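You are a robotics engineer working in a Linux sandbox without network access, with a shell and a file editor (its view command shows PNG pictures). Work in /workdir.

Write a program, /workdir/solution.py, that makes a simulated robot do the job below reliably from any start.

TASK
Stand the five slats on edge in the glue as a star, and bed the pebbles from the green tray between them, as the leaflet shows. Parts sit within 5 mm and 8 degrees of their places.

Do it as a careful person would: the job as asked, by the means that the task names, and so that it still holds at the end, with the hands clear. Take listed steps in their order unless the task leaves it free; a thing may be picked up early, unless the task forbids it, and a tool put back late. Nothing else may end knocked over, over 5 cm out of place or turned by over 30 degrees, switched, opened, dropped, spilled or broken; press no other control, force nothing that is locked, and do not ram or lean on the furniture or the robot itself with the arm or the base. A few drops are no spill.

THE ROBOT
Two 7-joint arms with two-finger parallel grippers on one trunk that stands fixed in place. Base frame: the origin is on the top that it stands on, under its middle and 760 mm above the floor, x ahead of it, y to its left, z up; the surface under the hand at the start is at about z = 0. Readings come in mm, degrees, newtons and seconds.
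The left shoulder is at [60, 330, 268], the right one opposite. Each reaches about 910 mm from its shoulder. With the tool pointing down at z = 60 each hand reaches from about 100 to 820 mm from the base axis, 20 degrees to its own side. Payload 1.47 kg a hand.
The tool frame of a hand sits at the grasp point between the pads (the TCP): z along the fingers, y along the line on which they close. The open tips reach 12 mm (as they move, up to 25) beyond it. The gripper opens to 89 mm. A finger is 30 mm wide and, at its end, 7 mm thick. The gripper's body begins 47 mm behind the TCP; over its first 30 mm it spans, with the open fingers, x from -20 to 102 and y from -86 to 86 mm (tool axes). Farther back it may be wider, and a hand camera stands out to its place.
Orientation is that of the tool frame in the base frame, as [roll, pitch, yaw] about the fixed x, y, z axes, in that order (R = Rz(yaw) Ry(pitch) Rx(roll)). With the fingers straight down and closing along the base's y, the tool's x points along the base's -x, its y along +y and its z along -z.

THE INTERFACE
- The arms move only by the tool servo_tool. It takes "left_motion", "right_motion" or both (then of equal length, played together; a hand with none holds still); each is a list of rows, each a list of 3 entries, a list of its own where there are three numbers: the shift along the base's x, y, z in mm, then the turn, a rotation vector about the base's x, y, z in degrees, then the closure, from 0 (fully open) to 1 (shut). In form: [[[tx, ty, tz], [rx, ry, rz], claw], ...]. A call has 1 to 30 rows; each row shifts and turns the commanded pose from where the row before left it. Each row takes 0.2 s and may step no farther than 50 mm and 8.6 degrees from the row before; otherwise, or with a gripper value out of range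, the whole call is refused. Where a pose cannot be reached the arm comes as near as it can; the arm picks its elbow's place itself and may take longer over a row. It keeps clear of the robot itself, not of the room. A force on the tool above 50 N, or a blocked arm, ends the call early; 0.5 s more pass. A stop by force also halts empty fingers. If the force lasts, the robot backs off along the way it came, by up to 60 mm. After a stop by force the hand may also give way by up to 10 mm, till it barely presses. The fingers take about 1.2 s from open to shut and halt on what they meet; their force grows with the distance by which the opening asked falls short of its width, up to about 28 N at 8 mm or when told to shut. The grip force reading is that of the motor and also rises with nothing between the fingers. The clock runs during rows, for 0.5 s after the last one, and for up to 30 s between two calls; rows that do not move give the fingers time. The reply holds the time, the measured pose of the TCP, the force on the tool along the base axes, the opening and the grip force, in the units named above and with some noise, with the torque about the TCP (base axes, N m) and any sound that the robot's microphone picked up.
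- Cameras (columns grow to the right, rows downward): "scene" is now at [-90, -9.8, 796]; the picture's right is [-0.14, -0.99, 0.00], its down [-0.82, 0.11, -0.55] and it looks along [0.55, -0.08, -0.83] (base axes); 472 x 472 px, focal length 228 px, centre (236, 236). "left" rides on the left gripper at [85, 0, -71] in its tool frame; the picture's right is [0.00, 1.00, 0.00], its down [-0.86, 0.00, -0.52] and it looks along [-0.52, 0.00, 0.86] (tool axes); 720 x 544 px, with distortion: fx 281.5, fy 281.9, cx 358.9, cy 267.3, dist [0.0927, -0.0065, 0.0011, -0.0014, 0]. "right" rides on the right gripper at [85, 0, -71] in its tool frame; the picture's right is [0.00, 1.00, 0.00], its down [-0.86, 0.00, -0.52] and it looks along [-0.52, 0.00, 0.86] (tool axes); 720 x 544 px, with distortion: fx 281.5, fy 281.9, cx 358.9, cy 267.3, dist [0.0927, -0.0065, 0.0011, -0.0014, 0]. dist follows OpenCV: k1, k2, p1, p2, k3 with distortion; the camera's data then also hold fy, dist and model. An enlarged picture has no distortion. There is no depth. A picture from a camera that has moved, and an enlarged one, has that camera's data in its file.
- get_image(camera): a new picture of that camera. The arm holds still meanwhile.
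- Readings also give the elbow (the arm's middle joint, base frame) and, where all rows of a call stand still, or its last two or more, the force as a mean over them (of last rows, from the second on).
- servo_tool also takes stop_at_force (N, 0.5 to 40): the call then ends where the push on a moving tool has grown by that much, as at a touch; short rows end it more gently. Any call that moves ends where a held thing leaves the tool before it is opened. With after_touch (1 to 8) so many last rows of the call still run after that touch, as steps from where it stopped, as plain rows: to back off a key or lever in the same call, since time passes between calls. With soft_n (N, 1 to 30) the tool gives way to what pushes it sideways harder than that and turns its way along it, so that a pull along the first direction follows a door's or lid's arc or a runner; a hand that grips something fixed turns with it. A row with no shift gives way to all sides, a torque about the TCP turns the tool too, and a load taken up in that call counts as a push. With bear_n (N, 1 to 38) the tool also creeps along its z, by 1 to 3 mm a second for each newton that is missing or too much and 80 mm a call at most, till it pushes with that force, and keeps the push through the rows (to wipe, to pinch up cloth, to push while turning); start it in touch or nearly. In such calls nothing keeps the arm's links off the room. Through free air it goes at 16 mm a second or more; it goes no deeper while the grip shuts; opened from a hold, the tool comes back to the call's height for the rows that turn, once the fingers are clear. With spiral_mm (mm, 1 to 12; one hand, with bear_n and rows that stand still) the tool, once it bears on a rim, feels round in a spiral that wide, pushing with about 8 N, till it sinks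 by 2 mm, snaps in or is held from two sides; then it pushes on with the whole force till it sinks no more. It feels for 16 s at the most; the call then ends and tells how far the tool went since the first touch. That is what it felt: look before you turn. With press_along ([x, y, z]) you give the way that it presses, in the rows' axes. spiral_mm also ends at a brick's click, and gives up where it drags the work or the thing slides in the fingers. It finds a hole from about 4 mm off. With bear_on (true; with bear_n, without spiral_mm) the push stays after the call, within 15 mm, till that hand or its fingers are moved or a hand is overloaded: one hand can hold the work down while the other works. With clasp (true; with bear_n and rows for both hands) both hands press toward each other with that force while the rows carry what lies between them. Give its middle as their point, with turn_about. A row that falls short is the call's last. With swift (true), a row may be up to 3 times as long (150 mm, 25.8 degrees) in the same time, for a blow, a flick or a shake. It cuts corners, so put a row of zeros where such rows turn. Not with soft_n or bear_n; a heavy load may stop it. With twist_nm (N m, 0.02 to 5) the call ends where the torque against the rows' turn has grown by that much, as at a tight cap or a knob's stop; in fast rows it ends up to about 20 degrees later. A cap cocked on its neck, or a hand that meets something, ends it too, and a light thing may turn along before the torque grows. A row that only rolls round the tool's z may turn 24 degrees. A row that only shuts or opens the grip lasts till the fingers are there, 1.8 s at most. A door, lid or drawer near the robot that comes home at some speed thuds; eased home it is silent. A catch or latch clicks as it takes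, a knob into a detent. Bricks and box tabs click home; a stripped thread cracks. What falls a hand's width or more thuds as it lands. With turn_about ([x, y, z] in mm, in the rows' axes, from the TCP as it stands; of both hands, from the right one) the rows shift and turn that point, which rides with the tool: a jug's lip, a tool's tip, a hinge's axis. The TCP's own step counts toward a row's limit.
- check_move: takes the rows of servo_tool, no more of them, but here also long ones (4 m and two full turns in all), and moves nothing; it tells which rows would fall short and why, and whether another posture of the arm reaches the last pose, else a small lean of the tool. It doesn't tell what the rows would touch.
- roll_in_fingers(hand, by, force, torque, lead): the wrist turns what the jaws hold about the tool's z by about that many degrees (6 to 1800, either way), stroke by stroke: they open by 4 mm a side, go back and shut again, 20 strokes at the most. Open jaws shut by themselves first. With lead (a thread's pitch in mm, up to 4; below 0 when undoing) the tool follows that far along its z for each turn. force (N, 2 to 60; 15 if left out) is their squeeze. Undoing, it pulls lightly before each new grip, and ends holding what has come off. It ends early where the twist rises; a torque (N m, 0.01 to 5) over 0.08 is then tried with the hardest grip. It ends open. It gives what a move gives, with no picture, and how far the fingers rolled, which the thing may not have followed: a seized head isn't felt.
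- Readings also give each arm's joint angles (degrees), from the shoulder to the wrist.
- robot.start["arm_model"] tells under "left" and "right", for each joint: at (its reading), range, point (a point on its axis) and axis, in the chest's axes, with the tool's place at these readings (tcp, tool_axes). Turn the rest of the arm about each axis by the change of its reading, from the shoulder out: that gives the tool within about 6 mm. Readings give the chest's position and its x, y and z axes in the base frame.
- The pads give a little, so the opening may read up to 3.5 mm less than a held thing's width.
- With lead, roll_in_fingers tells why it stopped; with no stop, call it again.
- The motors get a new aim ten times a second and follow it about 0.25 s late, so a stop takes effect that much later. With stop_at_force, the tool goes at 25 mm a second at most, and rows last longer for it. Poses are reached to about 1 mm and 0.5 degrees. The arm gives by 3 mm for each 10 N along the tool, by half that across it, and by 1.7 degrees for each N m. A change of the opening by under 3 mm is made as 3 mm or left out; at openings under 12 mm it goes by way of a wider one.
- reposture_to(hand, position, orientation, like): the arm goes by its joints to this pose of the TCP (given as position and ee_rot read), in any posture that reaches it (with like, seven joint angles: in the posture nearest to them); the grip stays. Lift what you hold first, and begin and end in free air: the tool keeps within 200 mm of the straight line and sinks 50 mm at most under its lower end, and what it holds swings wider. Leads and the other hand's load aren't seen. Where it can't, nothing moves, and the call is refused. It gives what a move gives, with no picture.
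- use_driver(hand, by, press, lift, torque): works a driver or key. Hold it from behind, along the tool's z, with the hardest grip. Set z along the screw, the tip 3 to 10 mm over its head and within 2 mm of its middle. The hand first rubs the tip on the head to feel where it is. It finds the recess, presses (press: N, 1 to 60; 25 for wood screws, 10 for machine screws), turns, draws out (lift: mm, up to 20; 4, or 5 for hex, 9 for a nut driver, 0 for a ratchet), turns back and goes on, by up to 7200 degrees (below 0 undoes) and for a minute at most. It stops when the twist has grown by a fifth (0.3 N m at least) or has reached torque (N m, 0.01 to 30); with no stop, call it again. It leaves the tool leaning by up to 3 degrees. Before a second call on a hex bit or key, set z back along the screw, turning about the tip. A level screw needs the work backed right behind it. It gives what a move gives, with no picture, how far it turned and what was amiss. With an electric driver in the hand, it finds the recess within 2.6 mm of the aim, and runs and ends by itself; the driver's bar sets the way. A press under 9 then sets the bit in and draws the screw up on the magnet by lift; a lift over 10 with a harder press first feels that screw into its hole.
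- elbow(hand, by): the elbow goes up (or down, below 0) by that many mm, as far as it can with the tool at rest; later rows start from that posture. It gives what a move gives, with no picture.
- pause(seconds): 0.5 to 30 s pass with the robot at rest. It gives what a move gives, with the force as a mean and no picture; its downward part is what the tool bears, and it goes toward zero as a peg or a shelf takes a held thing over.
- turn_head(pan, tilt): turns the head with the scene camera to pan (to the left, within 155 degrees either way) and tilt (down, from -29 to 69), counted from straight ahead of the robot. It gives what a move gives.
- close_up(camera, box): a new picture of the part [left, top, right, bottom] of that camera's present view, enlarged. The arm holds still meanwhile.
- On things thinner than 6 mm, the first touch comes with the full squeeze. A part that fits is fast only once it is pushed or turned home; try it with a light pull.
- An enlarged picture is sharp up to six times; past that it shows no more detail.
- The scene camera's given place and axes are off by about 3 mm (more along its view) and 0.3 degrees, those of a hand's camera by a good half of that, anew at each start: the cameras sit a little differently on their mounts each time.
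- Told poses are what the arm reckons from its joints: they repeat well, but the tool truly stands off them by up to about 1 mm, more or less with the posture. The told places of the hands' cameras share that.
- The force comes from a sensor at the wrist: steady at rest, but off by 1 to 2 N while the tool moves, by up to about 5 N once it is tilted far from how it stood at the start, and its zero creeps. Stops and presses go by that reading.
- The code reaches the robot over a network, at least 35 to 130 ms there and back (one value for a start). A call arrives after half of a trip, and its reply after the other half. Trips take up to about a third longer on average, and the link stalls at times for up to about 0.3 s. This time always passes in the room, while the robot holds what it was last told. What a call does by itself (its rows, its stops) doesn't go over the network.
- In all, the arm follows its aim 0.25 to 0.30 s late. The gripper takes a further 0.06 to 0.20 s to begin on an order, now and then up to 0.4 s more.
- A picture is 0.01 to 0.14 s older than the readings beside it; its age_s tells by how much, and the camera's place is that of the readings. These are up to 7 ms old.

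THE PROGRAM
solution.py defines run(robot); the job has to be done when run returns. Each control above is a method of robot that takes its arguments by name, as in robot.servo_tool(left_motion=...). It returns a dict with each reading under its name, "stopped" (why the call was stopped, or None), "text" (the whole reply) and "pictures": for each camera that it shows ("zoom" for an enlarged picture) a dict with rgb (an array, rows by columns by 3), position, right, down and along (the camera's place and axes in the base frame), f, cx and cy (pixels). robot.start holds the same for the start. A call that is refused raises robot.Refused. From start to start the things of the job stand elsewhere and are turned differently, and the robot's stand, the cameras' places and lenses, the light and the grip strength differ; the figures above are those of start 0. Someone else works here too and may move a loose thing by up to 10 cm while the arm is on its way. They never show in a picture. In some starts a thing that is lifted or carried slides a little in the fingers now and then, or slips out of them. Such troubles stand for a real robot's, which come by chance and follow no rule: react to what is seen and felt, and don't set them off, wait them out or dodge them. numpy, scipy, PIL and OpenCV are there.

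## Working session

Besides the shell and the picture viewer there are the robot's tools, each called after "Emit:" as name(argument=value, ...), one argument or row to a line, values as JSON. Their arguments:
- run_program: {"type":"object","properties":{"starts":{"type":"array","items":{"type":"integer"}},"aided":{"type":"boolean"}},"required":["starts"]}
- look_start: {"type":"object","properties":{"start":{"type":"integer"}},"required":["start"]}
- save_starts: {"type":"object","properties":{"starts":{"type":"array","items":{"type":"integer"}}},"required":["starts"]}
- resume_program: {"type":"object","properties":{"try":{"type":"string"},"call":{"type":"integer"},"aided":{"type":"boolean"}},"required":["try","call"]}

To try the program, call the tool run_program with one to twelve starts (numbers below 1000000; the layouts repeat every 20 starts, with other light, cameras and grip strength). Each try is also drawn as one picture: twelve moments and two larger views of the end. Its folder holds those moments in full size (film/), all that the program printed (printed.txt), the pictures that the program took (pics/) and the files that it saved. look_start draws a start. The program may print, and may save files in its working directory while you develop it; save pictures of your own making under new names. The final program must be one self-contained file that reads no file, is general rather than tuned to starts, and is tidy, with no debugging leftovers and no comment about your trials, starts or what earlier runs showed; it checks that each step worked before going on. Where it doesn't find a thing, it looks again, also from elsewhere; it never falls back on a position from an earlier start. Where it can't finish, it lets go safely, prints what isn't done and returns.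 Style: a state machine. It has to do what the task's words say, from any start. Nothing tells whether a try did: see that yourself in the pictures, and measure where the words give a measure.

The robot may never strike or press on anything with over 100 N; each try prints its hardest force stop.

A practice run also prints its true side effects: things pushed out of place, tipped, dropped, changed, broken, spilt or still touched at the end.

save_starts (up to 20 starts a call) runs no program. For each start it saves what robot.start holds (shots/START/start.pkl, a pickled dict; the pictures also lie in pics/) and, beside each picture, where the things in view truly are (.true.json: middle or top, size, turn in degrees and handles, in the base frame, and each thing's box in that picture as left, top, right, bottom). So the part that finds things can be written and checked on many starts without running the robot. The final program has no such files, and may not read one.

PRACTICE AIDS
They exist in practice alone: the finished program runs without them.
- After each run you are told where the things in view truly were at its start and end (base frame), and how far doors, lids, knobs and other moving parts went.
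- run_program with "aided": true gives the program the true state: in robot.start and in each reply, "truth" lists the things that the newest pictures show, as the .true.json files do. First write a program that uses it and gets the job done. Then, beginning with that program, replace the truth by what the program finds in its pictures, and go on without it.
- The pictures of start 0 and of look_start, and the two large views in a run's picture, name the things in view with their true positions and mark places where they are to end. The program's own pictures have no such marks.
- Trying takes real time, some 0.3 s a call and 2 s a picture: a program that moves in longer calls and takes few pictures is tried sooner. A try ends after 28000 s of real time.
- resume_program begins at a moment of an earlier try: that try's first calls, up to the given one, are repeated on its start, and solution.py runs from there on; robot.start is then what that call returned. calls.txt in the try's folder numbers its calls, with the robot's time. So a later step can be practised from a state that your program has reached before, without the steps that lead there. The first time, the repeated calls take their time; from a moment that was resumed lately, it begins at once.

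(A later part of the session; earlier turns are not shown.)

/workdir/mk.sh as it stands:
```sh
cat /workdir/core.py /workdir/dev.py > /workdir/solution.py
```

```bash
cd /workdir && sed -n 780,1080p core.py; cat dev.py; cat tl.py
```

```text
    def run(self):
        state = State.PREPARE
        while state is not State.END:
            try:
                state = getattr(self, state.name.lower())()
            except (Trouble, self.robot.Refused) as trouble:
                print(f"{state.name}: {trouble}")
                self.troubles += 1
                state = (State.END if state is State.FINISH else
                         State.FINISH if self.troubles > 8 else State.RECOVER)

    # ---- helpers

    def use(self, side):
        """Puts this arm to work and the other one out of its way."""
        if self.arm is not self.arms[side]:
            self.arms["right" if side == "left" else "left"].park()
            self.arm = self.arms[side]

    def floor_at(self, view, point):
        """The height that a part at this point rests on."""
        if box_distance(to_frame(self.board, point[:2]), BOARD_EDGES[:2]) < 0:
            return GLUE_Z
        if self.tray is not None and box_distance(to_frame(self.tray, point[:2]), TRAY_HALF) < 0:
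            return TRAY_Z
        around = view.colours(at_height(point[:2] + 19 * heading(ANGLES), RACK_Z))
        return RACK_Z if brown(around).mean() > 0.22 else TABLE_Z

    def board_guesses(self):
        """Where the board may be: where it was, then as it shows from high up."""
        if self.board is not None:
            yield self.board
        for lookout in ((360, 0), (330, -130), (330, 130), (400, 0)):
            self.arm.hold_camera(lookout, 430.0)
            yield find_board(self.arm.look(), np.array([360.0, lookout[1]]), (130, 200))

    def locate_board(self):
        """Measures the board from above and gives that view."""
        for guess in self.board_guesses():
            if self.arm.mount_error is None:
                self.arm.calibrate(guess)
            self.arm.hold_camera(guess, 310.0)
            view = self.arm.look(guess, (125, 125))
            board = fit_board(view, guess)
            if board is not None:
                for part in self.on_board:
                    part.pose = compose(board, relative(self.board, part.pose))
                self.board = board
                return view
        raise Trouble("the glued board is not to be seen")

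    def look_closely(self, pebble):
        """The pebble seen from straight above, with its turn, or None."""
        self.arm.hold_camera(pebble.pose, 205.0, tilt=8.0)
        view = self.arm.look(pebble.pose, (22, 22), pebble.floor + 8)
        seen = fit_pebble(view, pebble.kind, pebble.pose, pebble.floor)
        return replace(seen, exact=True) if seen is not None and apart(seen.pose, pebble.pose) < 5 else None

    def look_over(self, centre, half, kind):
        """The parts that lie in this region and not on the board."""
        self.arm.hold_camera(centre, 130 + 1.5 * max(half))
        view = self.arm.look(centre, np.add(half, 20))
        slats = find_slats(view, centre, half, self.floor_at) if kind == "slat" else []
        if kind != "slat":
            self.tray = self.tray if (tray := find_tray(view, centre, np.add(half, 20))) is None else tray
        parts = slats if kind == "slat" else find_pebbles(view, centre, half, self.floor_at)
        return [part for part in parts if part.floor != GLUE_Z]

    def stock_regions(self, kind):
        """Where to look for a part: the likeliest region first."""
        yield from ((point, (110, 110)) for lost, point in self.leads if lost == kind)
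        if kind == "slat":
            for shift in ((10, 240), (-60, 200), (60, 330), (0, -200)):
                yield self.board[:2] + shift, (130, 150)
            return
        for lookout in ((400, self.board[1] - 250), (350, self.board[1] - 350)):
            if self.tray is None:
                self.arm.hold_camera(lookout, 430.0)
                self.tray = find_tray(self.arm.look(), lookout, (220, 300))
            if self.tray is not None:
                yield self.tray[:2], TRAY_HALF + 5
                self.tray = None

    def surroundings(self):
        return Surroundings([part for part in self.on_board + self.off_board if part is not self.part], self.tray)

    def goals_for(self, place, there):
        """Poses close to a place, with what it costs to be that far off it."""
        if place.kind == "slat":
            pose = compose(self.board, place.pose + np.append(np.sign(place.pose[:2]) * SLAT_EASE, 0))
            return [(*pose[:2], pose[2] + flip, 0.0) for flip in (0, 180)]
        pose = compose(self.board, place.pose)
        outline = to_world(pose, heading(ANGLES[::5]) * self.part.radii[::5, None])
        shifts = [np.zeros(2)] + [size * heading(angle) for size in (1.1, 2.2) for angle in np.arange(0.0, 360.0, 30.0)]
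        return [(*(pose[:2] + shift), pose[2], 0.3 * shift @ shift) for shift in shifts
                if there.room(outline + shift, GLUE_Z + 8).min() > 1]

    def plan_to_place(self, part, here):
        """The best (cost, grasp, goal, place) straight to an open place, or None."""
        there, plans = self.surroundings(), []
        for place in self.open_places:
            plan = plan_move(self.arm, part, here, self.goals_for(place, there), GLUE_Z, there)
            if plan is not None:
                plans.append((*plan, place))
                if plan[0] < 2 or part.kind == "slat":
                    break
        return min(plans, key=lambda plan: plan[0], default=None)

    def plan_by_tray(self):
        """A (cost, grasp, goal) to a free spot in the tray, with the cost of the move on from there."""
        around = self.surroundings()
        spots = to_world(self.tray, grid((0, 0), TRAY_HALF - (70, 70), 4.0).reshape(-1, 2))
        pose = np.append(spots[around.distances(spots, TRAY_Z).argmax()], self.part.pose[2])
        plan = plan_move(self.arm, self.part, around, [(*pose, 0.0)], TRAY_Z, around)
        onward = plan and self.plan_to_place(replace(self.part, pose=pose, floor=TRAY_Z), around)
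        return onward and (plan[0] + onward[0], *plan[1:])

    def tool_over(self, pose):
        return compose(pose, self.grasp.pose)

    def tool_height(self, floor):
        return floor + self.grasp.lift + TIP_REACH

    def still_holding(self):
        return self.arm.opening > self.grasp.width - 4.5

    def check_hold(self):
        if not self.still_holding():
            raise Trouble(f"the {self.part.kind} part has left the fingers")

    # ---- states

    def prepare(self):
        """Tunes both hands' cameras on the bare glue."""
        for side in ("right", "left"):
            self.use(side)
            glue = self.locate_board().colours(at_height(grid(self.board, (80, 60), 3.0, self.board[2]), GLUE_Z))
            self.arm.white = self.arm.white * np.median(glue, (0, 1))
        self.prepared = True
        return State.REVIEW

    def review(self):
        """Measures the board and all on it, and settles which places come next."""
        view = self.locate_board()
        known = self.on_board
        slats = find_slats(view, self.board, (90, 90), self.floor_at, [part for part in known if part.kind == "slat"])
        pebbles = find_pebbles(view, self.board, (105, 105), self.floor_at,
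                               [part for part in known if part.kind != "slat"], slats)
        self.on_board = [slat for slat in slats if slat.floor == GLUE_Z]
        for pebble in pebbles:
            same = [old for old in known if old.exact and old.kind == pebble.kind and apart(old.pose, pebble.pose) < 1.5]
            seen = same[0] if same else self.look_closely(pebble) if pebble.floor == GLUE_Z else None
            if seen is not None:
                self.on_board.append(replace(seen, pose=np.append(pebble.pose[:2], seen.pose[2])))
        for place in self.places:
            pose = compose(self.board, place.pose)
            near = [part for part in self.on_board if part.kind == place.kind and apart(part.pose, pose) < 15]
            place.part = min(near, key=lambda part: apart(part.pose, pose), default=None)
        todo = [place for place in self.places
                if place.tries < 6 and not place.done(self.board, GOOD if place.tries < 3 else ALLOWED)]
        if not todo:
            return State.FINISH
        side = "left" if todo[0].kind == "slat" else "right"
        if self.arm.side != side:
            self.use(side)
            return State.REVIEW
        step = [place for place in todo if place.step == todo[0].step]
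        self.open_places = [place for place in step if place.part is not None][:1] or step
        return State.FIND

    def find(self):
        """Chooses the part: one that lies amiss on the board, else one from the stock."""
        kind = self.open_places[0].kind
        settled = [place.part for place in self.places if place is not self.open_places[0]]
        amiss = [part for part in self.on_board if part.kind == kind and part not in settled]
        if amiss:
            self.part = self.open_places[0].part or amiss[0]
            return State.PLAN
        for centre, half in self.stock_regions(kind):
            self.off_board = self.look_over(centre, half, kind)
            choices = [part for part in self.off_board if part.kind == kind]
            self.leads = [lead for lead in self.leads if lead[1] is not centre]
            for part in sorted(choices, key=lambda part: apart(part.pose, self.board)):
                seen = part if part.exact else self.look_closely(part)
                if seen is not None:
                    self.off_board[self.off_board.index(part)] = self.part = seen
                    return State.PLAN
        self.open_places[0].tries += 2
        raise Trouble(f"no {kind} part is to be found")

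    def plan(self):
        plan = self.plan_to_place(self.part, self.surroundings())
        if self.part.kind != "slat" and (plan is None or plan[0] > 4):
            detour = self.plan_by_tray()
            if detour is not None and (plan is None or detour[0] + 1.5 < plan[0]):
                plan = (*detour, None)
        if plan is None:
            self.open_places[0].tries += 2
            raise Trouble(f"the fingers have no room at the {self.part.kind} part")
        _, self.grasp, self.goal, self.place = plan
        return State.PICK

    def pick(self):
        arm, part, grasp = self.arm, self.part, self.grasp
        tool = self.tool_over(part.pose)
        arm.travel(*tool[:2], CARRY_Z, tool[2], opening=grasp.width + 2 * grasp.gap)
        if part.kind == "slat":
            view = arm.look(part.pose, (66, 24), part.floor + part.height, part.pose[2])
            seen = fit_slat(view, part.pose, part.floor, (True,), 3.0)
        else:
            view = arm.look(part.pose, (22, 22), part.floor + 8)
            seen = fit_pebble(view, part.kind, part.pose, part.floor)
        if seen is None or apart(seen.pose, part.pose) > 3:
            raise Trouble(f"the {part.kind} part is no longer where it was")
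        if seen.exact:
            part.pose = seen.pose
        tool = self.tool_over(part.pose)
        arm.travel(*tool[:2], CARRY_Z, tool[2])
        if arm.sink(tool, self.tool_height(part.floor) + 14, 4.0, 2.5) or arm.sink(tool, self.tool_height(part.floor), 3.0, 2.5):
            raise Trouble(f"a finger met something {arm.pose[2] - self.tool_height(part.floor):.1f} mm too high")
        arm.grip(max(0.0, grasp.width - 8))
        if abs(arm.opening + 1 - grasp.width) > 3:
            raise Trouble(f"the fingers closed to {arm.opening} mm on a width of {grasp.width:.1f} mm")
        self.holding = True
        self.on_board = [other for other in self.on_board if other is not part]
        self.off_board = [other for other in self.off_board if other is not part]
        arm.rise(CARRY_Z)
        self.check_hold()
        return State.CARRY

    def carry(self):
        tool = self.tool_over(self.goal)
        self.arm.travel(*tool[:2], CARRY_Z, tool[2], step=25.0)
        self.check_hold()
        if self.place is not None:
            board = register(self.arm.look(), self.board, [part for part in self.on_board if part.kind == "slat"])
            self.arm.travel(*tool[:2], CARRY_Z, tool[2])
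        return State.SET_DOWN

    def set_down(self):
        arm, z = self.arm, self.tool_height(TRAY_Z if self.place is None else GLUE_Z)
        if self.place is not None:
            self.place.tries += 1
        tool = self.tool_over(self.goal)
        touched = arm.sink(tool, z + 3, 2.5, 2.5) or arm.sink(tool, z - 3, 0.6, 1.5)
        self.check_hold()
        if not touched or arm.pose[2] > z + 5:
            raise Trouble(f"the {self.part.kind} part came to rest {arm.pose[2] - z:.1f} mm off the height meant")
        self.let_go()
        if self.place is None:
            return State.FIND
        self.on_board.append(Part(self.part.kind, self.goal, GLUE_Z))
        return State.REVIEW

    def let_go(self):
        self.arm.grip(max(release_opening(self.part, self.grasp), self.arm.opening + 3.2))
        self.holding = False
        self.arm.rise(CARRY_Z)

    def put_back(self):
        """Sets the held part down where it was taken."""
        tool, z = self.tool_over(self.part.pose), self.tool_height(self.part.floor)
        self.arm.travel(*tool[:2], CARRY_Z, tool[2], step=25.0)
        if not self.arm.sink(tool, z + 3, 2.5, 2.5):
            self.arm.sink(tool, z - 3, 0.6, 1.5)
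        self.let_go()

    def recover(self):
        """Gets the hand empty and clear."""
        if not self.prepared:
            return State.PREPARE
        if self.holding and not self.still_holding():
            self.holding = False
            self.leads.append((self.part.kind, self.arm.pose[:2].copy()))
        if not self.holding and self.arm.pose[2] < CARRY_Z - 15:
            self.arm.grip(max(self.arm.asked, self.arm.opening + 4))
        self.arm.rise(CARRY_Z)
        if self.holding:
            self.put_back()
        return State.REVIEW

    def finish(self):
        missing = [place for place in self.places if self.board is None or not place.done(self.board, ALLOWED)]
        for place in missing:
            print(f"Not done: the {place.kind} part at {place.pose[:2].round().tolist()} on the board.")
        if not missing:
            print("The star is complete.")
        if self.holding:
            self.put_back()
        for arm in self.arms.values():
            arm.park()
        return State.END


def run(robot):
    Job(robot).run()


# ======================= development logging
import time as _time, pickle as _pickle
_T={'t':None,'n':0}
def _things(r):
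    t=r.get('truth',[]); return t['things'] if isinstance(t,dict) else t
def _f(a,n=1): return np.round(np.asarray(a,float),n).tolist()
def _near(p,kind=None):
    T=[t for t in (_T['t'] or []) if kind is None or ('slat' in t['name'])==(kind=='slat')]
    if not T: return ''
    t=min(T,key=lambda t:apart(t['centre'],p))
    yaw=t['yaw']+(90 if kind=='slat' else 0)
    return f"[truth d {_f(np.array(t['centre'][:2])-p[:2])} z {t['centre'][2]} dyaw {wrap(yaw-p[2],180 if kind=='slat' else 360):.0f} tilt {t.get('tilt')}]"
class _Spy:
    def __init__(s,r): s.r=r; s.start=r.start; s.Refused=r.Refused; s.k=0
    def __getattr__(s,name):
        f=getattr(s.r,name)
        def g(**kw):
            if s.k>750: raise SystemExit('too many calls')
            r=f(**kw); s.k+=1; _T['k']=s.k
            if r.get('pictures'): _T['n']+=1
            if 'truth' in r:
                new=_things(r)
                if new: _T['t']=new
            if 'time' in r: _T['time']=r['time']
            st=r.get('stopped')
            if st and 'as much as was asked' not in st: _log('   STOP',st)
            for l in r.get('text','').split('\n'):
                if 'sound' in l or 'hear' in l or 'short' in l: _log('   TEXT',l[:200])
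            if r.get('pictures'): _T['last']=r
            return r
        return g
_LOG=open('log.txt','w')
def _log(*a): print(*a,file=_LOG,flush=True)
_print=print
def print(*a,**k):
    _print(*a,**k)
    if 'file' not in k: _print('!!',*a,file=_LOG,flush=True)
_VS=[]
def _ctx():
    j=_T.get('job')
    if j is None: return None
    pk=lambda p: None if p is None else dict(kind=p.kind,pose=p.pose.copy(),floor=p.floor,upright=p.upright,exact=p.exact)
    return dict(board=j.board,tray=j.tray,part=pk(j.part),grasp=None if j.grasp is None else dict(vars(j.grasp)),goal=j.goal,on_board=[pk(p) for p in j.on_board],holding=j.holding)
_view=Arm.view
def _v(s,pic):
    v=_view(s,pic); _VS.append(dict(n=_T['n'],call=_T.get('k'),state=_T.get('state'),side=s.side,position=v.position.copy(),white=np.array(s.white),pose=s.pose.copy(),rotation=s.rotation.copy(),opening=s.opening,truth=_T['t'],given=np.array(pic['position']),ctx=_ctx())); return v
Arm.view=_v
def _wrapstate(name):
    f=getattr(Job,name)
    def g(s):
        _T['state']=name; t0=_time.process_time(); r=None
        try:
            r=f(s); return r
        finally:
            h=f"{_T.get('k')} t{_T.get('time',0):.0f} p{_T['n']} {name} ({_time.process_time()-t0:.1f})"; a=s.arm
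            if name=='review':
                _log(h,'board',_f(s.board,2),'white',_f(a.white,0),'n',len(s.on_board))
                for p in s.places:
                    if p.part is not None and (p is s.place or r is State.FINISH or not p.done(s.board,GOOD)):
                        d=relative(s.board,p.part.pose)-p.pose; d[2]=wrap(d[2],180 if p.kind=='slat' else 360)
                        _log('      ',p.kind,_f(p.pose),'err',_f(d),'%.1f'%np.hypot(*d[:2]),'up',p.part.upright,'ex',p.part.exact,_near(p.part.pose,p.kind))
            elif name=='find' and r: _log(h,s.part.kind,_f(s.part.pose),s.part.floor,s.part.upright,'of',len(s.off_board),_near(s.part.pose,s.part.kind))
            elif name=='plan' and r:
                g_=s.grasp; tool=compose(s.goal,g_.pose)
                _log(h,'grasp',_f(g_.pose),'w %.1f'%g_.width,g_.lift,g_.gap,'cost %.1f'%g_.cost,'to',_f(s.place.pose) if s.place else 'TRAY','shift',_f(relative(s.board,s.goal)[:2]-s.place.pose[:2]) if s.place else _f(s.goal),'room %.1f'%s.surroundings().finger_room(tool,release_opening(s.part,g_),GLUE_Z+g_.lift))
            elif name in('pick','carry','set_down','recover'): _log(h,_f(a.pose),'op',a.opening,'j',_f(a.reading[a.side+'_joint angles'],0),'el',_f(a.reading[a.side+'_elbow'],0),_f(s.part.pose) if name=='pick' else '')
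            else: _log(h)
    setattr(Job,name,g)
for _s in State:
    if _s is not State.END: _wrapstate(_s.name.lower())
_sink=Arm.sink
def _sk(s,tool,z,step,force):
    r=_sink(s,tool,z,step,force); _log('      sink to %.1f'%z,r,'z %.1f'%s.pose[2],'off',_f([*(s.pose[:2]-tool[:2]),wrap(s.pose[3]-tool[2])]),'F',s.reading[s.side+'_force'],'op',s.opening); return r
Arm.sink=_sk
_reg=register
def register(view,board,slats):
    r=_reg(view,board,slats); _log('      register',None if r is None else _f(r-board,2)); return r
_fp=fit_pebble
def fit_pebble(view,kind,centre,floor):
    r=_fp(view,kind,centre,floor)
    if view.position[2]<230: _log('      pebble',kind,None if r is None else (_f(r.pose),bool(r.upright),r.info),_near(centre if r is None else r.pose,kind))
    return r
_cal=Arm.calibrate
def _c(s,b): _cal(s,b); _log('      mount',s.side,_f(s.mount_error,2),'bias',_f(s.camera_bias))
Arm.calibrate=_c
def run(robot):
    j=_T['job']=Job(_Spy(robot))
    try: j.run()
    finally: _pickle.dump(_VS,open('views.pkl','wb'))
import pickle,cv2,numpy as np,sys,json,glob
def L(run,name): return pickle.load(open(glob.glob(f'/workdir/runs/{run}*')[0]+f'/{name}.pkl','rb'))
def show(ims,out='tmp/a.png',s=1,rot=False,cols=2):
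    o=[]
    for im in ims:
        if rot: im=cv2.rotate(im,cv2.ROTATE_180)
        if im.ndim==2: im=np.dstack([im]*3)
        o.append(cv2.resize(im,None,fx=s,fy=s,interpolation=cv2.INTER_CUBIC if s>=1 else cv2.INTER_AREA))
    H=max(i.shape[0] for i in o);W=max(i.shape[1] for i in o)
    cols=min(cols,len(o)); rows=-(-len(o)//cols)
    M=np.zeros((H*rows,W*cols,3),np.uint8)
    for k,i in enumerate(o): M[k//cols*H:k//cols*H+i.shape[0],k%cols*W:k%cols*W+i.shape[1]]=i
    cv2.imwrite('/workdir/'+out,M[:,:,::-1])
def P(run,name):
    d=glob.glob(f'/workdir/runs/{run}*')[0]+'/pics/'+name
    p=json.load(open(d+'.json')); p={k:(np.array(v,float) if isinstance(v,list) else v) for k,v in p.items()}
    p['rgb']=cv2.imread(d+'.png')[:,:,::-1].copy(); return p
ST=[0,1,6,8,11,13,19,25]
def D(s,name,run='009'): return pickle.load(open(f'/workdir/runs/{run}_start{s}/{name}.pkl','rb'))
import importlib.util as _iu
def core():
    sys.path.insert(0,'/workdir'); import core as c; return c
def VS(run):
    d=glob.glob(f'/workdir/runs/{run}*')[0]
    vs=pickle.load(open(d+'/views.pkl','rb'))
    names=sorted((f.split('/')[-1][:-4] for f in glob.glob(d+'/pics/*.png') if not f.split('/')[-1].startswith('000_')),key=lambda n:int(n.split('_')[0]))
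    for v in vs:
        v['name']=names[v['n']-1] if v['n']<=len(names) else None; v['run']=run
    return vs
def V(v):
    c=core(); return c.View(P(v['run'],v['name']),v['position'],v['white'])
def PT(d):
    c=core(); return None if d is None else c.Part(d['kind'],d['pose'].copy(),d['floor'],d['upright'],d['exact'])
def ortho(view,centre,half,z,step=0.25,yaw=0):
    c=core(); pts=c.grid(centre,half,step,yaw)[::-1,::-1]
    im=np.clip(view.colours(c.at_height(pts,z))*200,0,255).astype(np.uint8)
    def px(p): 
        q=c.turned(np.asarray(p)[...,:2]-np.asarray(centre)[:2],-yaw)
        return np.stack([im.shape[1]//2-q[...,1]/step,im.shape[0]//2-q[...,0]/step],-1)
    return np.ascontiguousarray(im),px
def outline(part):
    c=core()
    if part.kind=='slat': return c.to_world(part.pose,np.array([(1,1),(1,-1),(-1,-1),(-1,1)])*part.half)
    return c.to_world(part.pose,c.heading(c.ANGLES)*part.radii[:,None])
def draw(im,px,pts,col=(0,255,0)):
    cv2.polylines(im,[np.rint(px(pts)*16).astype(np.int32)],True,col,1,cv2.LINE_AA,4)
```

```bash
cd /workdir && sh mk.sh && python -c "import ast;ast.parse(open('solution.py').read())"
```

```text
(no output)
```

Emit:
run_program(
  starts=[3,4,5],
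  aided=true,
)

```text
start 3: the program ran to its end; ended at 221 s after 122 calls; force stops 0; side effects: none; picture: runs/014_start3/film.png
truly, at the start (base frame, mm): painted slat middle [336.0, 251.0, 19.0], turned -64.0 degrees; painted slat middle [353.0, 215.0, 19.0], turned -64.0 degrees; painted slat middle [370.0, 179.0, 19.0], turned -64.0 degrees; painted slat middle [388.0, 143.0, 19.0], turned -64.0 degrees; painted slat middle [405.0, 107.0, 19.0], turned -64.0 degrees; oval pebble middle [504.0, -254.0, 13.0], turned -5.0 degrees; oval pebble middle [450.0, -403.0, 13.0], turned 4.0 degrees; oval pebble middle [509.0, -402.0, 12.0], turned -11.0 degrees; oval pebble middle [395.0, -302.0, 12.0], turned -10.0 degrees; oval pebble middle [509.0, -350.0, 12.0], turned -10.0 degrees; oval pebble middle [396.0, -201.0, 12.0], turned 4.0 degrees; oval pebble middle [507.0, -202.0, 12.0], turned -23.0 degrees; oval pebble middle [393.0, -253.0, 12.0], turned -20.0 degrees; oval pebble middle [396.0, -403.0, 12.0], turned -15.0 degrees; oval pebble middle [449.0, -303.0, 12.0], turned 12.0 degrees; oval pebble middle [448.0, -253.0, 12.0], turned 16.0 degrees
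truly, at the end (base frame, mm): painted slat middle [336.0, 251.0, 19.0], turned -64.0 degrees; painted slat middle [353.0, 215.0, 19.0], turned -64.0 degrees; painted slat middle [324.0, 54.0, 4.0], turned -90.0 degrees; painted slat middle [408.0, -6.0, 19.0], turned -50.0 degrees; painted slat middle [357.0, -46.0, 19.0], turned 1.0 degrees; oval pebble middle [450.0, -403.0, 13.0], turned 4.0 degrees; oval pebble middle [395.0, -302.0, 12.0], turned -10.0 degrees; oval pebble middle [396.0, -201.0, 12.0], turned 4.0 degrees; oval pebble middle [393.0, -253.0, 12.0], turned -20.0 degrees; oval pebble middle [396.0, -403.0, 12.0], turned -15.0 degrees; oval pebble middle [449.0, -303.0, 12.0], turned 12.0 degrees; oval pebble middle [448.0, -253.0, 12.0], turned 16.0 degrees; oval pebble middle [452.0, -202.0, 12.0], turned 19.0 degrees; oval pebble middle [396.0, -351.0, 12.0], turned -5.0 degrees; speckled round pebble middle [313.0, -443.0, 10.0], turned -109.0 degrees; large speckled angular pebble middle [312.0, -470.0, 9.0], turned 99.0 degrees
CARRY: the left arm did not get there: stopped in row 8 (left hand): the held thing left the tool; the commanded pose is now the measured one
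PICK: the slat part is no longer where it was
PLAN: the fingers have no room at the slat part
PLAN: the fingers have no room at the slat part
PLAN: the fingers have no room at the slat part
PLAN: the fingers have no room at the slat part
PLAN: the fingers have no room at the slat part
PLAN: the fingers have no room at the slat part
PLAN: the fingers have no room at the slat part
Not done: the slat part at [-50.0, 38.0] on the board.
Not done: the slat part at [50.0, -38.0] on the board.
Not done: the slat part at [-50.0, -38.0] on the board.
Not done: the red part at [43.0, 0.0] on the board.
Not done: the red part at [-43.0, 0.0] on the board.
Not done: the tan part at [75.0, 20.0] on the board.
Not done: the tan part at [-75.0, 20.0] on the board.
Not done: the tan part at [75.0, -20.0] on the board.
Not done: the tan part at [-75.0, -20.0] on the board.
Not done: the black part at [20.0, 43.0] on the board.
Not done: the black part at [-20.0, 43.0] on the board.
Not done: the black part at [20.0, -43.0] on the board.
Not done: the black part at [-20.0, -43.0] on the board.
Not done: the grey part at [46.0, 61.0] on the board.
Not done: the grey part at [-46.0, 61.0] on the board.
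Not done: the grey part at [46.0, -61.0] on the board.
Not done: the grey part at [-46.0, -61.0] on the board.

start 4: the program crashed; ended at 399 s after 227 calls; force stops 0; side effects: none; picture: runs/014_start4/film.png
truly, at the start (base frame, mm): painted slat middle [312.0, 267.0, 19.0], turned -83.0 degrees; painted slat middle [317.0, 227.0, 19.0], turned -83.0 degrees; painted slat middle [322.0, 187.0, 19.0], turned -83.0 degrees; painted slat middle [326.0, 147.0, 19.0], turned -83.0 degrees; painted slat middle [331.0, 108.0, 19.0], turned -83.0 degrees; oval pebble middle [504.0, -254.0, 13.0], turned -5.0 degrees; oval pebble middle [450.0, -403.0, 13.0], turned 4.0 degrees; oval pebble middle [509.0, -402.0, 12.0], turned -11.0 degrees; oval pebble middle [395.0, -302.0, 12.0], turned -10.0 degrees; oval pebble middle [509.0, -350.0, 12.0], turned -10.0 degrees; oval pebble middle [396.0, -201.0, 12.0], turned 4.0 degrees; oval pebble middle [507.0, -202.0, 12.0], turned -23.0 degrees; oval pebble middle [393.0, -253.0, 12.0], turned -20.0 degrees; oval pebble middle [396.0, -403.0, 12.0], turned -15.0 degrees; oval pebble middle [449.0, -303.0, 12.0], turned 12.0 degrees; oval pebble middle [448.0, -253.0, 12.0], turned 16.0 degrees
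truly, at the end (base frame, mm): painted slat middle [307.0, -86.0, 19.0], turned -51.0 degrees; painted slat middle [410.0, -82.0, 19.0], turned -126.0 degrees; painted slat middle [304.0, -7.0, 19.0], turned -127.0 degrees; painted slat middle [409.0, -6.0, 19.0], turned -50.0 degrees; painted slat middle [358.0, -45.0, 19.0], turned 2.0 degrees; oval pebble middle [315.0, -49.0, 17.0], turned 2.0 degrees; oval pebble middle [403.0, -45.0, 17.0], turned 1.0 degrees; oval pebble middle [395.0, -302.0, 12.0], turned -10.0 degrees; oval pebble middle [396.0, -201.0, 12.0], turned 4.0 degrees; oval pebble middle [393.0, -253.0, 12.0], turned -20.0 degrees; oval pebble middle [448.0, -253.0, 12.0], turned 16.0 degrees; oval pebble middle [452.0, -202.0, 12.0], turned 19.0 degrees; oval pebble middle [396.0, -351.0, 12.0], turned -5.0 degrees; glued panel middle [357.0, -43.0, 4.0], turned -89.0 degrees; paper sheet middle [350.0, -50.0, 0.0], its own corners [[202.0, 55.0, 0.0], [202.0, -155.0, 1.0], [498.0, -155.0, 1.0], [498.0, 55.0, 0.0]], 100% lying open; glue brush middle [240.0, -213.0, 4.0], turned 38.0 degrees
Traceback (most recent call last):
  File "solution.py", line 1166, in run
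    try: j.run()
         ~~~~~^^
  File "solution.py", line 785, in run
    state = getattr(self, state.name.lower())()
  File "solution.py", line 1131, in g
    r=f(s); return r
  File "solution.py", line 932, in review
    seen = same[0] if same else self.look_closely(pebble) if pebble.floor == GLUE_Z else None
                                ~~~~~~~~~~~~~~~~~^^^^^^^^
  File "solution.py", line 836, in look_closely
    seen = fit_pebble(view, pebble.kind, pebble.pose, pebble.floor)
  File "solution.py", line 1159, in fit_pebble
    if view.position[2]<230: _log('      pebble',kind,None if r is None else (_f(r.pose),bool(r.upright),r.info),_near(centre if r is None else r.pose,kind))
                                                                                                                 ~~~~~^^^^^^^^^^^^^^^^^^^^^^^^^^^^^^^^^^^^^^
  File "solution.py", line 1089, in _near
    yaw=t['yaw']+(90 if kind=='slat' else 0)
        ~^^^^^^^
KeyError: 'yaw'

start 5: the program crashed; ended at 304 s after 165 calls; force stops 0; side effects: none; picture: runs/014_start5/film.png
truly, at the start (base frame, mm): painted slat middle [389.0, 255.0, 19.0], turned -92.0 degrees; painted slat middle [388.0, 215.0, 19.0], turned -92.0 degrees; painted slat middle [387.0, 175.0, 19.0], turned -92.0 degrees; painted slat middle [385.0, 135.0, 19.0], turned -92.0 degrees; painted slat middle [384.0, 95.0, 19.0], turned -92.0 degrees; oval pebble middle [504.0, -254.0, 13.0], turned -5.0 degrees; oval pebble middle [450.0, -403.0, 13.0], turned 4.0 degrees; oval pebble middle [509.0, -402.0, 12.0], turned -11.0 degrees; oval pebble middle [395.0, -302.0, 12.0], turned -10.0 degrees; oval pebble middle [509.0, -350.0, 12.0], turned -10.0 degrees; oval pebble middle [396.0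, -201.0, 12.0], turned 4.0 degrees; oval pebble middle [507.0, -202.0, 12.0], turned -23.0 degrees; oval pebble middle [393.0, -253.0, 12.0], turned -20.0 degrees; oval pebble middle [396.0, -403.0, 12.0], turned -15.0 degrees; oval pebble middle [464.0, -316.0, 12.0], turned -119.0 degrees; oval pebble middle [448.0, -253.0, 12.0], turned 16.0 degrees
truly, at the end (base frame, mm): painted slat middle [306.0, -86.0, 19.0], turned -50.0 degrees; painted slat middle [411.0, -83.0, 19.0], turned -126.0 degrees; painted slat middle [305.0, -8.0, 19.0], turned -126.0 degrees; painted slat middle [407.0, -5.0, 19.0], turned -51.0 degrees; painted slat middle [358.0, -46.0, 19.0], turned 2.0 degrees; oval pebble middle [400.0, -44.0, 17.0], turned 2.0 degrees; oval pebble middle [395.0, -302.0, 12.0], turned -10.0 degrees; oval pebble middle [396.0, -201.0, 12.0], turned 4.0 degrees; oval pebble middle [393.0, -253.0, 12.0], turned -20.0 degrees; oval pebble middle [448.0, -253.0, 12.0], turned 16.0 degrees; oval pebble middle [452.0, -202.0, 12.0], turned 19.0 degrees; oval pebble middle [396.0, -351.0, 12.0], turned -5.0 degrees; glued panel middle [357.0, -43.0, 4.0], turned -89.0 degrees; paper sheet middle [350.0, -50.0, 0.0], its own corners [[202.0, 55.0, 0.0], [201.0, -155.0, 1.0], [498.0, -155.0, 1.0], [499.0, 55.0, 0.0]], 100% lying open; glue brush middle [240.0, -213.0, 4.0], turned 38.0 degrees; lid middle [480.0, 450.0, 46.0], turned -90.0 degrees
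Traceback (most recent call last):
  File "solution.py", line 1166, in run
    try: j.run()
         ~~~~~^^
  File "solution.py", line 785, in run
    state = getattr(self, state.name.lower())()
  File "solution.py", line 1131, in g
    r=f(s); return r
  File "solution.py", line 932, in review
    seen = same[0] if same else self.look_closely(pebble) if pebble.floor == GLUE_Z else None
                                ~~~~~~~~~~~~~~~~~^^^^^^^^
  File "solution.py", line 836, in look_closely
    seen = fit_pebble(view, pebble.kind, pebble.pose, pebble.floor)
  File "solution.py", line 1159, in fit_pebble
    if view.position[2]<230: _log('      pebble',kind,None if r is None else (_f(r.pose),bool(r.upright),r.info),_near(centre if r is None else r.pose,kind))
                                                                                                                 ~~~~~^^^^^^^^^^^^^^^^^^^^^^^^^^^^^^^^^^^^^^
  File "solution.py", line 1089, in _near
    yaw=t['yaw']+(90 if kind=='slat' else 0)
        ~^^^^^^^
KeyError: 'yaw'
```

```bash
cd /workdir && sed -i "s/T=\[t for t in (_T\['t'\] or \[\]) if kind is None or/T=[t for t in (_T['t'] or []) if 'yaw' in t and 'centre' in t] ; T=[t for t in T if kind is None or/" dev.py && grep -n "T=\[t" dev.py; cat runs/014_start3/log.txt | cut -c1-260 | head -70; echo; cat runs/014_start3/calls.txt | sed -n 45,75p | cut -c1-200
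```

```text
10:    T=[t for t in (_T['t'] or []) if 'yaw' in t and 'centre' in t] ; T=[t for t in T if kind is None or ('slat' in t['name'])==(kind=='slat')]
      mount right [-0.02, -0.86, -0.89] bias [-1.0, -1.6, 0.0]
      mount left [0.38, 0.11, 0.72] bias [0.6, -0.7, -0.2]
22 t38 p9 prepare (2.6)
24 t40 p10 review (0.9) board [357.69, -45.73, 1.61] white [217.0, 207.0, 203.0] n 0
26 t43 p11 find (1.3) slat [405.2, 106.7, 25.8] 8.0 True of 5 [truth d [-0.2, 0.3] z 19.0 dyaw 0 tilt 0]
26 t43 p11 plan (0.1) grasp [0.0, 0.0, 0.0] w 8.0 10.0 6.0 cost 0.0 to [0.0, 0.0, 90.0] shift [0.0, 0.0] room 50.0
      sink to 57.3 False z 57.0 off [-0.3, 0.6, 0.4] F [-0.2, -0.1, 0.2] op 20.5
      sink to 43.3 False z 43.6 off [0.2, -0.7, -0.1] F [-0.1, 0.0, -0.1] op 20.5
34 t60 p12 pick (0.1) [404.4, 106.0, 75.8, 25.7, 0.0] op 8.0 j [64.0, 5.0, -31.0, 140.0, 4.0, 36.0, -124.0] el [114.0, 280.0, 556.0] [404.4, 106.8, 25.7]
      register [-0.07, 0.77, 0.16]
37 t64 p13 carry (0.1) [357.9, -45.0, 76.2, 91.4, -0.1] op 8.0 j [82.0, 17.0, -30.0, 126.0, 13.0, 40.0, -46.0] el [105.0, 206.0, 535.0] 
      sink to 46.6 False z 45.9 off [0.5, 0.1, 0.3] F [-0.3, -0.1, -0.1] op 8.0
      sink to 40.6 True z 43.8 off [-0.6, -0.2, 0.3] F [0.0, -0.1, 0.0] op 8.0
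42 t73 p13 set_down (0.0) [357.3, -46.1, 75.5, 91.4, -0.1] op 20.0 j [82.0, 17.0, -31.0, 125.0, 14.0, 40.0, -47.0] el [104.0, 204.0, 534.0] 
44 t77 p14 review (0.8) board [357.92, -45.84, 1.57] white [217.0, 207.0, 203.0] n 1
       slat [0.0, 0.0, 90.0] err [-0.7, 0.5, 0.0] 0.9 up True ex True [truth d [-0.2, 0.4] z 19.0 dyaw -1 tilt 0]
46 t81 p15 find (1.2) slat [387.4, 142.2, 25.6] 8.0 True of 4 [truth d [0.6, 0.8] z 19.0 dyaw 0 tilt 0]
46 t81 p15 plan (0.1) grasp [0.0, 0.0, 0.0] w 8.0 10.0 6.0 cost 0.0 to [50.1, 37.6, 38.0] shift [1.8, 1.1] room 26.0
      sink to 57.3 False z 57.1 off [-0.4, -0.8, -0.0] F [0.1, 0.1, 0.0] op 20.0
      sink to 43.3 False z 42.8 off [0.6, 0.7, 0.1] F [-0.1, 0.0, 0.0] op 20.0
54 t97 p16 pick (0.1) [387.8, 143.6, 76.3, 25.8, 0.1] op 8.0 j [120.0, -70.0, -85.0, 141.0, -73.0, 78.0, -74.0] el [243.0, 540.0, 373.0] [387.6, 142.9, 25.7]
      register [-0.46, 0.59, -0.07]
57 t101 p17 carry (0.1) [409.1, -5.5, 75.7, 39.5, -0.1] op 8.0 j [153.0, -67.0, -93.0, 119.0, -71.0, 76.0, -52.0] el [325.0, 408.0, 379.0] 
      sink to 46.6 False z 46.8 off [-0.5, -0.2, -0.1] F [-0.1, 0.2, -0.1] op 8.0
      sink to 40.6 True z 43.1 off [-0.4, -0.3, 0.1] F [0.0, 0.1, 0.6] op 8.0
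62 t111 p17 set_down (0.0) [408.6, -5.9, 75.8, 39.7, 0.1] op 20.0 j [153.0, -67.0, -93.0, 119.0, -71.0, 76.0, -52.0] el [326.0, 407.0, 378.0] 
65 t118 p18 review (1.2) board [357.27, -46.15, 1.56] white [217.0, 207.0, 203.0] n 2
       slat [50.1, 37.6, 38.0] err [1.2, 0.5, 0.1] 1.3 up True ex True [truth d [0.5, 0.7] z 19.0 dyaw 0 tilt 0]
68 t124 p19 find (1.2) slat [370.4, 178.4, 25.7] 8.0 True of 4 [truth d [-0.4, 0.6] z 19.0 dyaw 0 tilt 0]
68 t124 p19 plan (0.1) grasp [0.0, 0.0, 180.0] w 8.0 10.0 6.0 cost 0.0 to [-50.1, 37.6, -38.0] shift [-1.8, 1.1] room 24.8
      sink to 57.3 False z 56.5 off [-0.1, -0.3, 0.1] F [-0.2, -0.1, 0.1] op 20.5
      sink to 43.3 False z 43.1 off [-0.1, -0.2, 0.1] F [-0.2, 0.1, 0.0] op 20.5
76 t137 p20 pick (0.1) [370.0, 178.7, 76.7, 205.8, 0.1] op 8.0 j [127.0, 42.0, -98.0, 149.0, 55.0, 53.0, 11.0] el [-12.0, 147.0, 492.0] [370.3, 178.7, 25.7]
   STOP stopped in row 8 (left hand): the held thing left the tool; the commanded pose is now the measured one
77 t139 p20 carry (0.0) [308.5, 3.2, 76.5, 147.5, -0.1] op 0.0 j [136.0, 35.0, -83.0, 137.0, 48.0, 50.0, -14.0] el [-28.0, 171.0, 504.0] 
!! CARRY: the left arm did not get there: stopped in row 8 (left hand): the held thing left the tool; the commanded pose is now the measured one
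77 t139 p20 recover (0.0) [308.5, 3.2, 76.5, 147.5, -0.1] op 0.0 j [136.0, 35.0, -83.0, 137.0, 48.0, 50.0, -14.0] el [-28.0, 171.0, 504.0] 
80 t143 p21 review (1.3) board [357.49, -46.52, 1.64] white [217.0, 207.0, 203.0] n 2
83 t148 p22 find (1.0) slat [377.1, 30.5, 159.8] 0.0 True of 2 [truth d [30.9, -36.5] z 19.0 dyaw 60 tilt 0]
83 t148 p22 plan (0.1) grasp [0.0, 0.0, 0.0] w 8.0 10.0 6.0 cost 0.0 to [-50.1, 37.6, -38.0] shift [-1.8, 1.1] room 24.8
85 t151 p23 pick (0.0) [377.3, 30.2, 76.1, 159.9, -0.2] op 19.5 j [113.0, 24.0, -70.0, 133.0, 34.0, 44.0, -2.0] el [53.0, 185.0, 528.0] [377.1, 30.5, 159.8]
!! PICK: the slat part is no longer where it was
85 t151 p23 recover (0.0) [377.3, 30.2, 76.1, 159.9, -0.2] op 19.5 j [113.0, 24.0, -70.0, 133.0, 34.0, 44.0, -2.0] el [53.0, 185.0, 528.0] 
88 t155 p24 review (1.5) board [357.43, -46.4, 1.58] white [217.0, 207.0, 203.0] n 2
90 t159 p25 find (1.2) slat [324.6, 53.2, 168.8] 0.0 False of 5 [truth d [-0.6, 0.8] z 4.0 dyaw 11 tilt 90]
90 t159 p25 plan (0.1)
!! PLAN: the fingers have no room at the slat part
90 t159 p25 recover (0.0) [312.0, 193.8, 260.0, 179.9, 20.1] op 88.8 j [83.0, -66.0, -31.0, 155.0, -47.0, 81.0, 72.0] el [57.0, 580.0, 430.0] 
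93 t164 p26 review (1.5) board [357.54, -46.29, 1.61] white [217.0, 207.0, 203.0] n 2
95 t168 p27 find (1.2) slat [324.6, 53.0, 168.8] 0.0 False of 5 [truth d [-0.6, 1.0] z 4.0 dyaw 11 tilt 90]
95 t168 p27 plan (0.1)
!! PLAN: the fingers have no room at the slat part
95 t168 p27 recover (0.0) [311.2, 193.5, 259.6, 180.0, 20.0] op 88.8 j [52.0, -56.0, -11.0, 158.0, -26.0, 64.0, 53.0] el [-64.0, 503.0, 476.0] 
98 t174 p28 review (2.0) board [357.42, -46.18, 1.58] white [217.0, 207.0, 203.0] n 2
100 t178 p29 find (1.3) slat [324.7, 53.8, 168.9] 0.0 False of 6 [truth d [-0.7, 0.2] z 4.0 dyaw 11 tilt 90]
100 t178 p29 plan (0.1)
!! PLAN: the fingers have no room at the slat part
100 t178 p29 recover (0.0) [311.5, 193.9, 259.4, 180.0, 20.0] op 88.8 j [51.0, -56.0, -11.0, 158.0, -26.0, 64.0, 52.0] el [-65.0, 502.0, 476.0] 
103 t183 p30 review (2.0) board [357.58, -46.34, 1.53] white [217.0, 207.0, 203.0] n 2
105 t188 p31 find (1.3) slat [325.1, 53.2, 168.8] 0.0 False of 5 [truth d [-1.1, 0.8] z 4.0 dyaw 11 tilt 90]
105 t188 p31 plan (0.1)
!! PLAN: the fingers have no room at the slat part
105 t188 p31 recover (0.0) [312.0, 194.3, 259.5, 180.0, 20.0] op 88.8 j [51.0, -56.0, -11.0, 158.0, -26.0, 64.0, 52.0] el [-65.0, 502.0, 476.0] 
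108 t193 p32 review (1.3) board [357.34, -46.27, 1.63] white [217.0, 207.0, 203.0] n 2
110 t197 p33 find (1.3) slat [324.9, 53.3, 168.7] 0.0 False of 6 [truth d [-0.9, 0.7] z 4.0 dyaw 11 tilt 90]
110 t197 p33 plan (0.1)
!! PLAN: the fingers have no room at the slat part
110 t197 p33 recover (0.0) [311.2, 193.7, 258.9, 180.0, 20.0] op 88.8 j [51.0, -56.0, -11.0, 158.0, -25.0, 64.0, 52.0] el [-67.0, 501.0, 476.0] 
113 t202 p34 review (1.3) board [357.52, -46.3, 1.61] white [217.0, 207.0, 203.0] n 2
115 t206 p35 find (1.3) slat [324.7, 53.5, 169.2] 0.0 False of 5 [truth d [-0.7, 0.5] z 4.0 dyaw 11 tilt 90]

45 80.8 s servo_tool
46 80.9 s close_up
47 88.1 s servo_tool
48 88.2 s close_up
49 89.5 s servo_tool
50 91.4 s servo_tool
51 93.3 s servo_tool
52 94.7 s servo_tool
53 95.6 s servo_tool
54 97.3 s servo_tool
55 99.8 s servo_tool
56 100.0 s get_image
57 101.3 s servo_tool
58 104.6 s servo_tool
59 107.4 s servo_tool
60 108.7 s servo_tool
61 109.6 s servo_tool
62 111.3 s servo_tool
63 112.8 s elbow
64 118.2 s servo_tool
65 118.3 s close_up
66 121.1 s elbow
67 123.6 s servo_tool
68 123.7 s close_up
69 127.8 s servo_tool
70 128.0 s close_up
71 129.3 s servo_tool
72 131.2 s servo_tool
73 133.1 s servo_tool
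74 134.6 s servo_tool
75 135.4 s servo_tool
```

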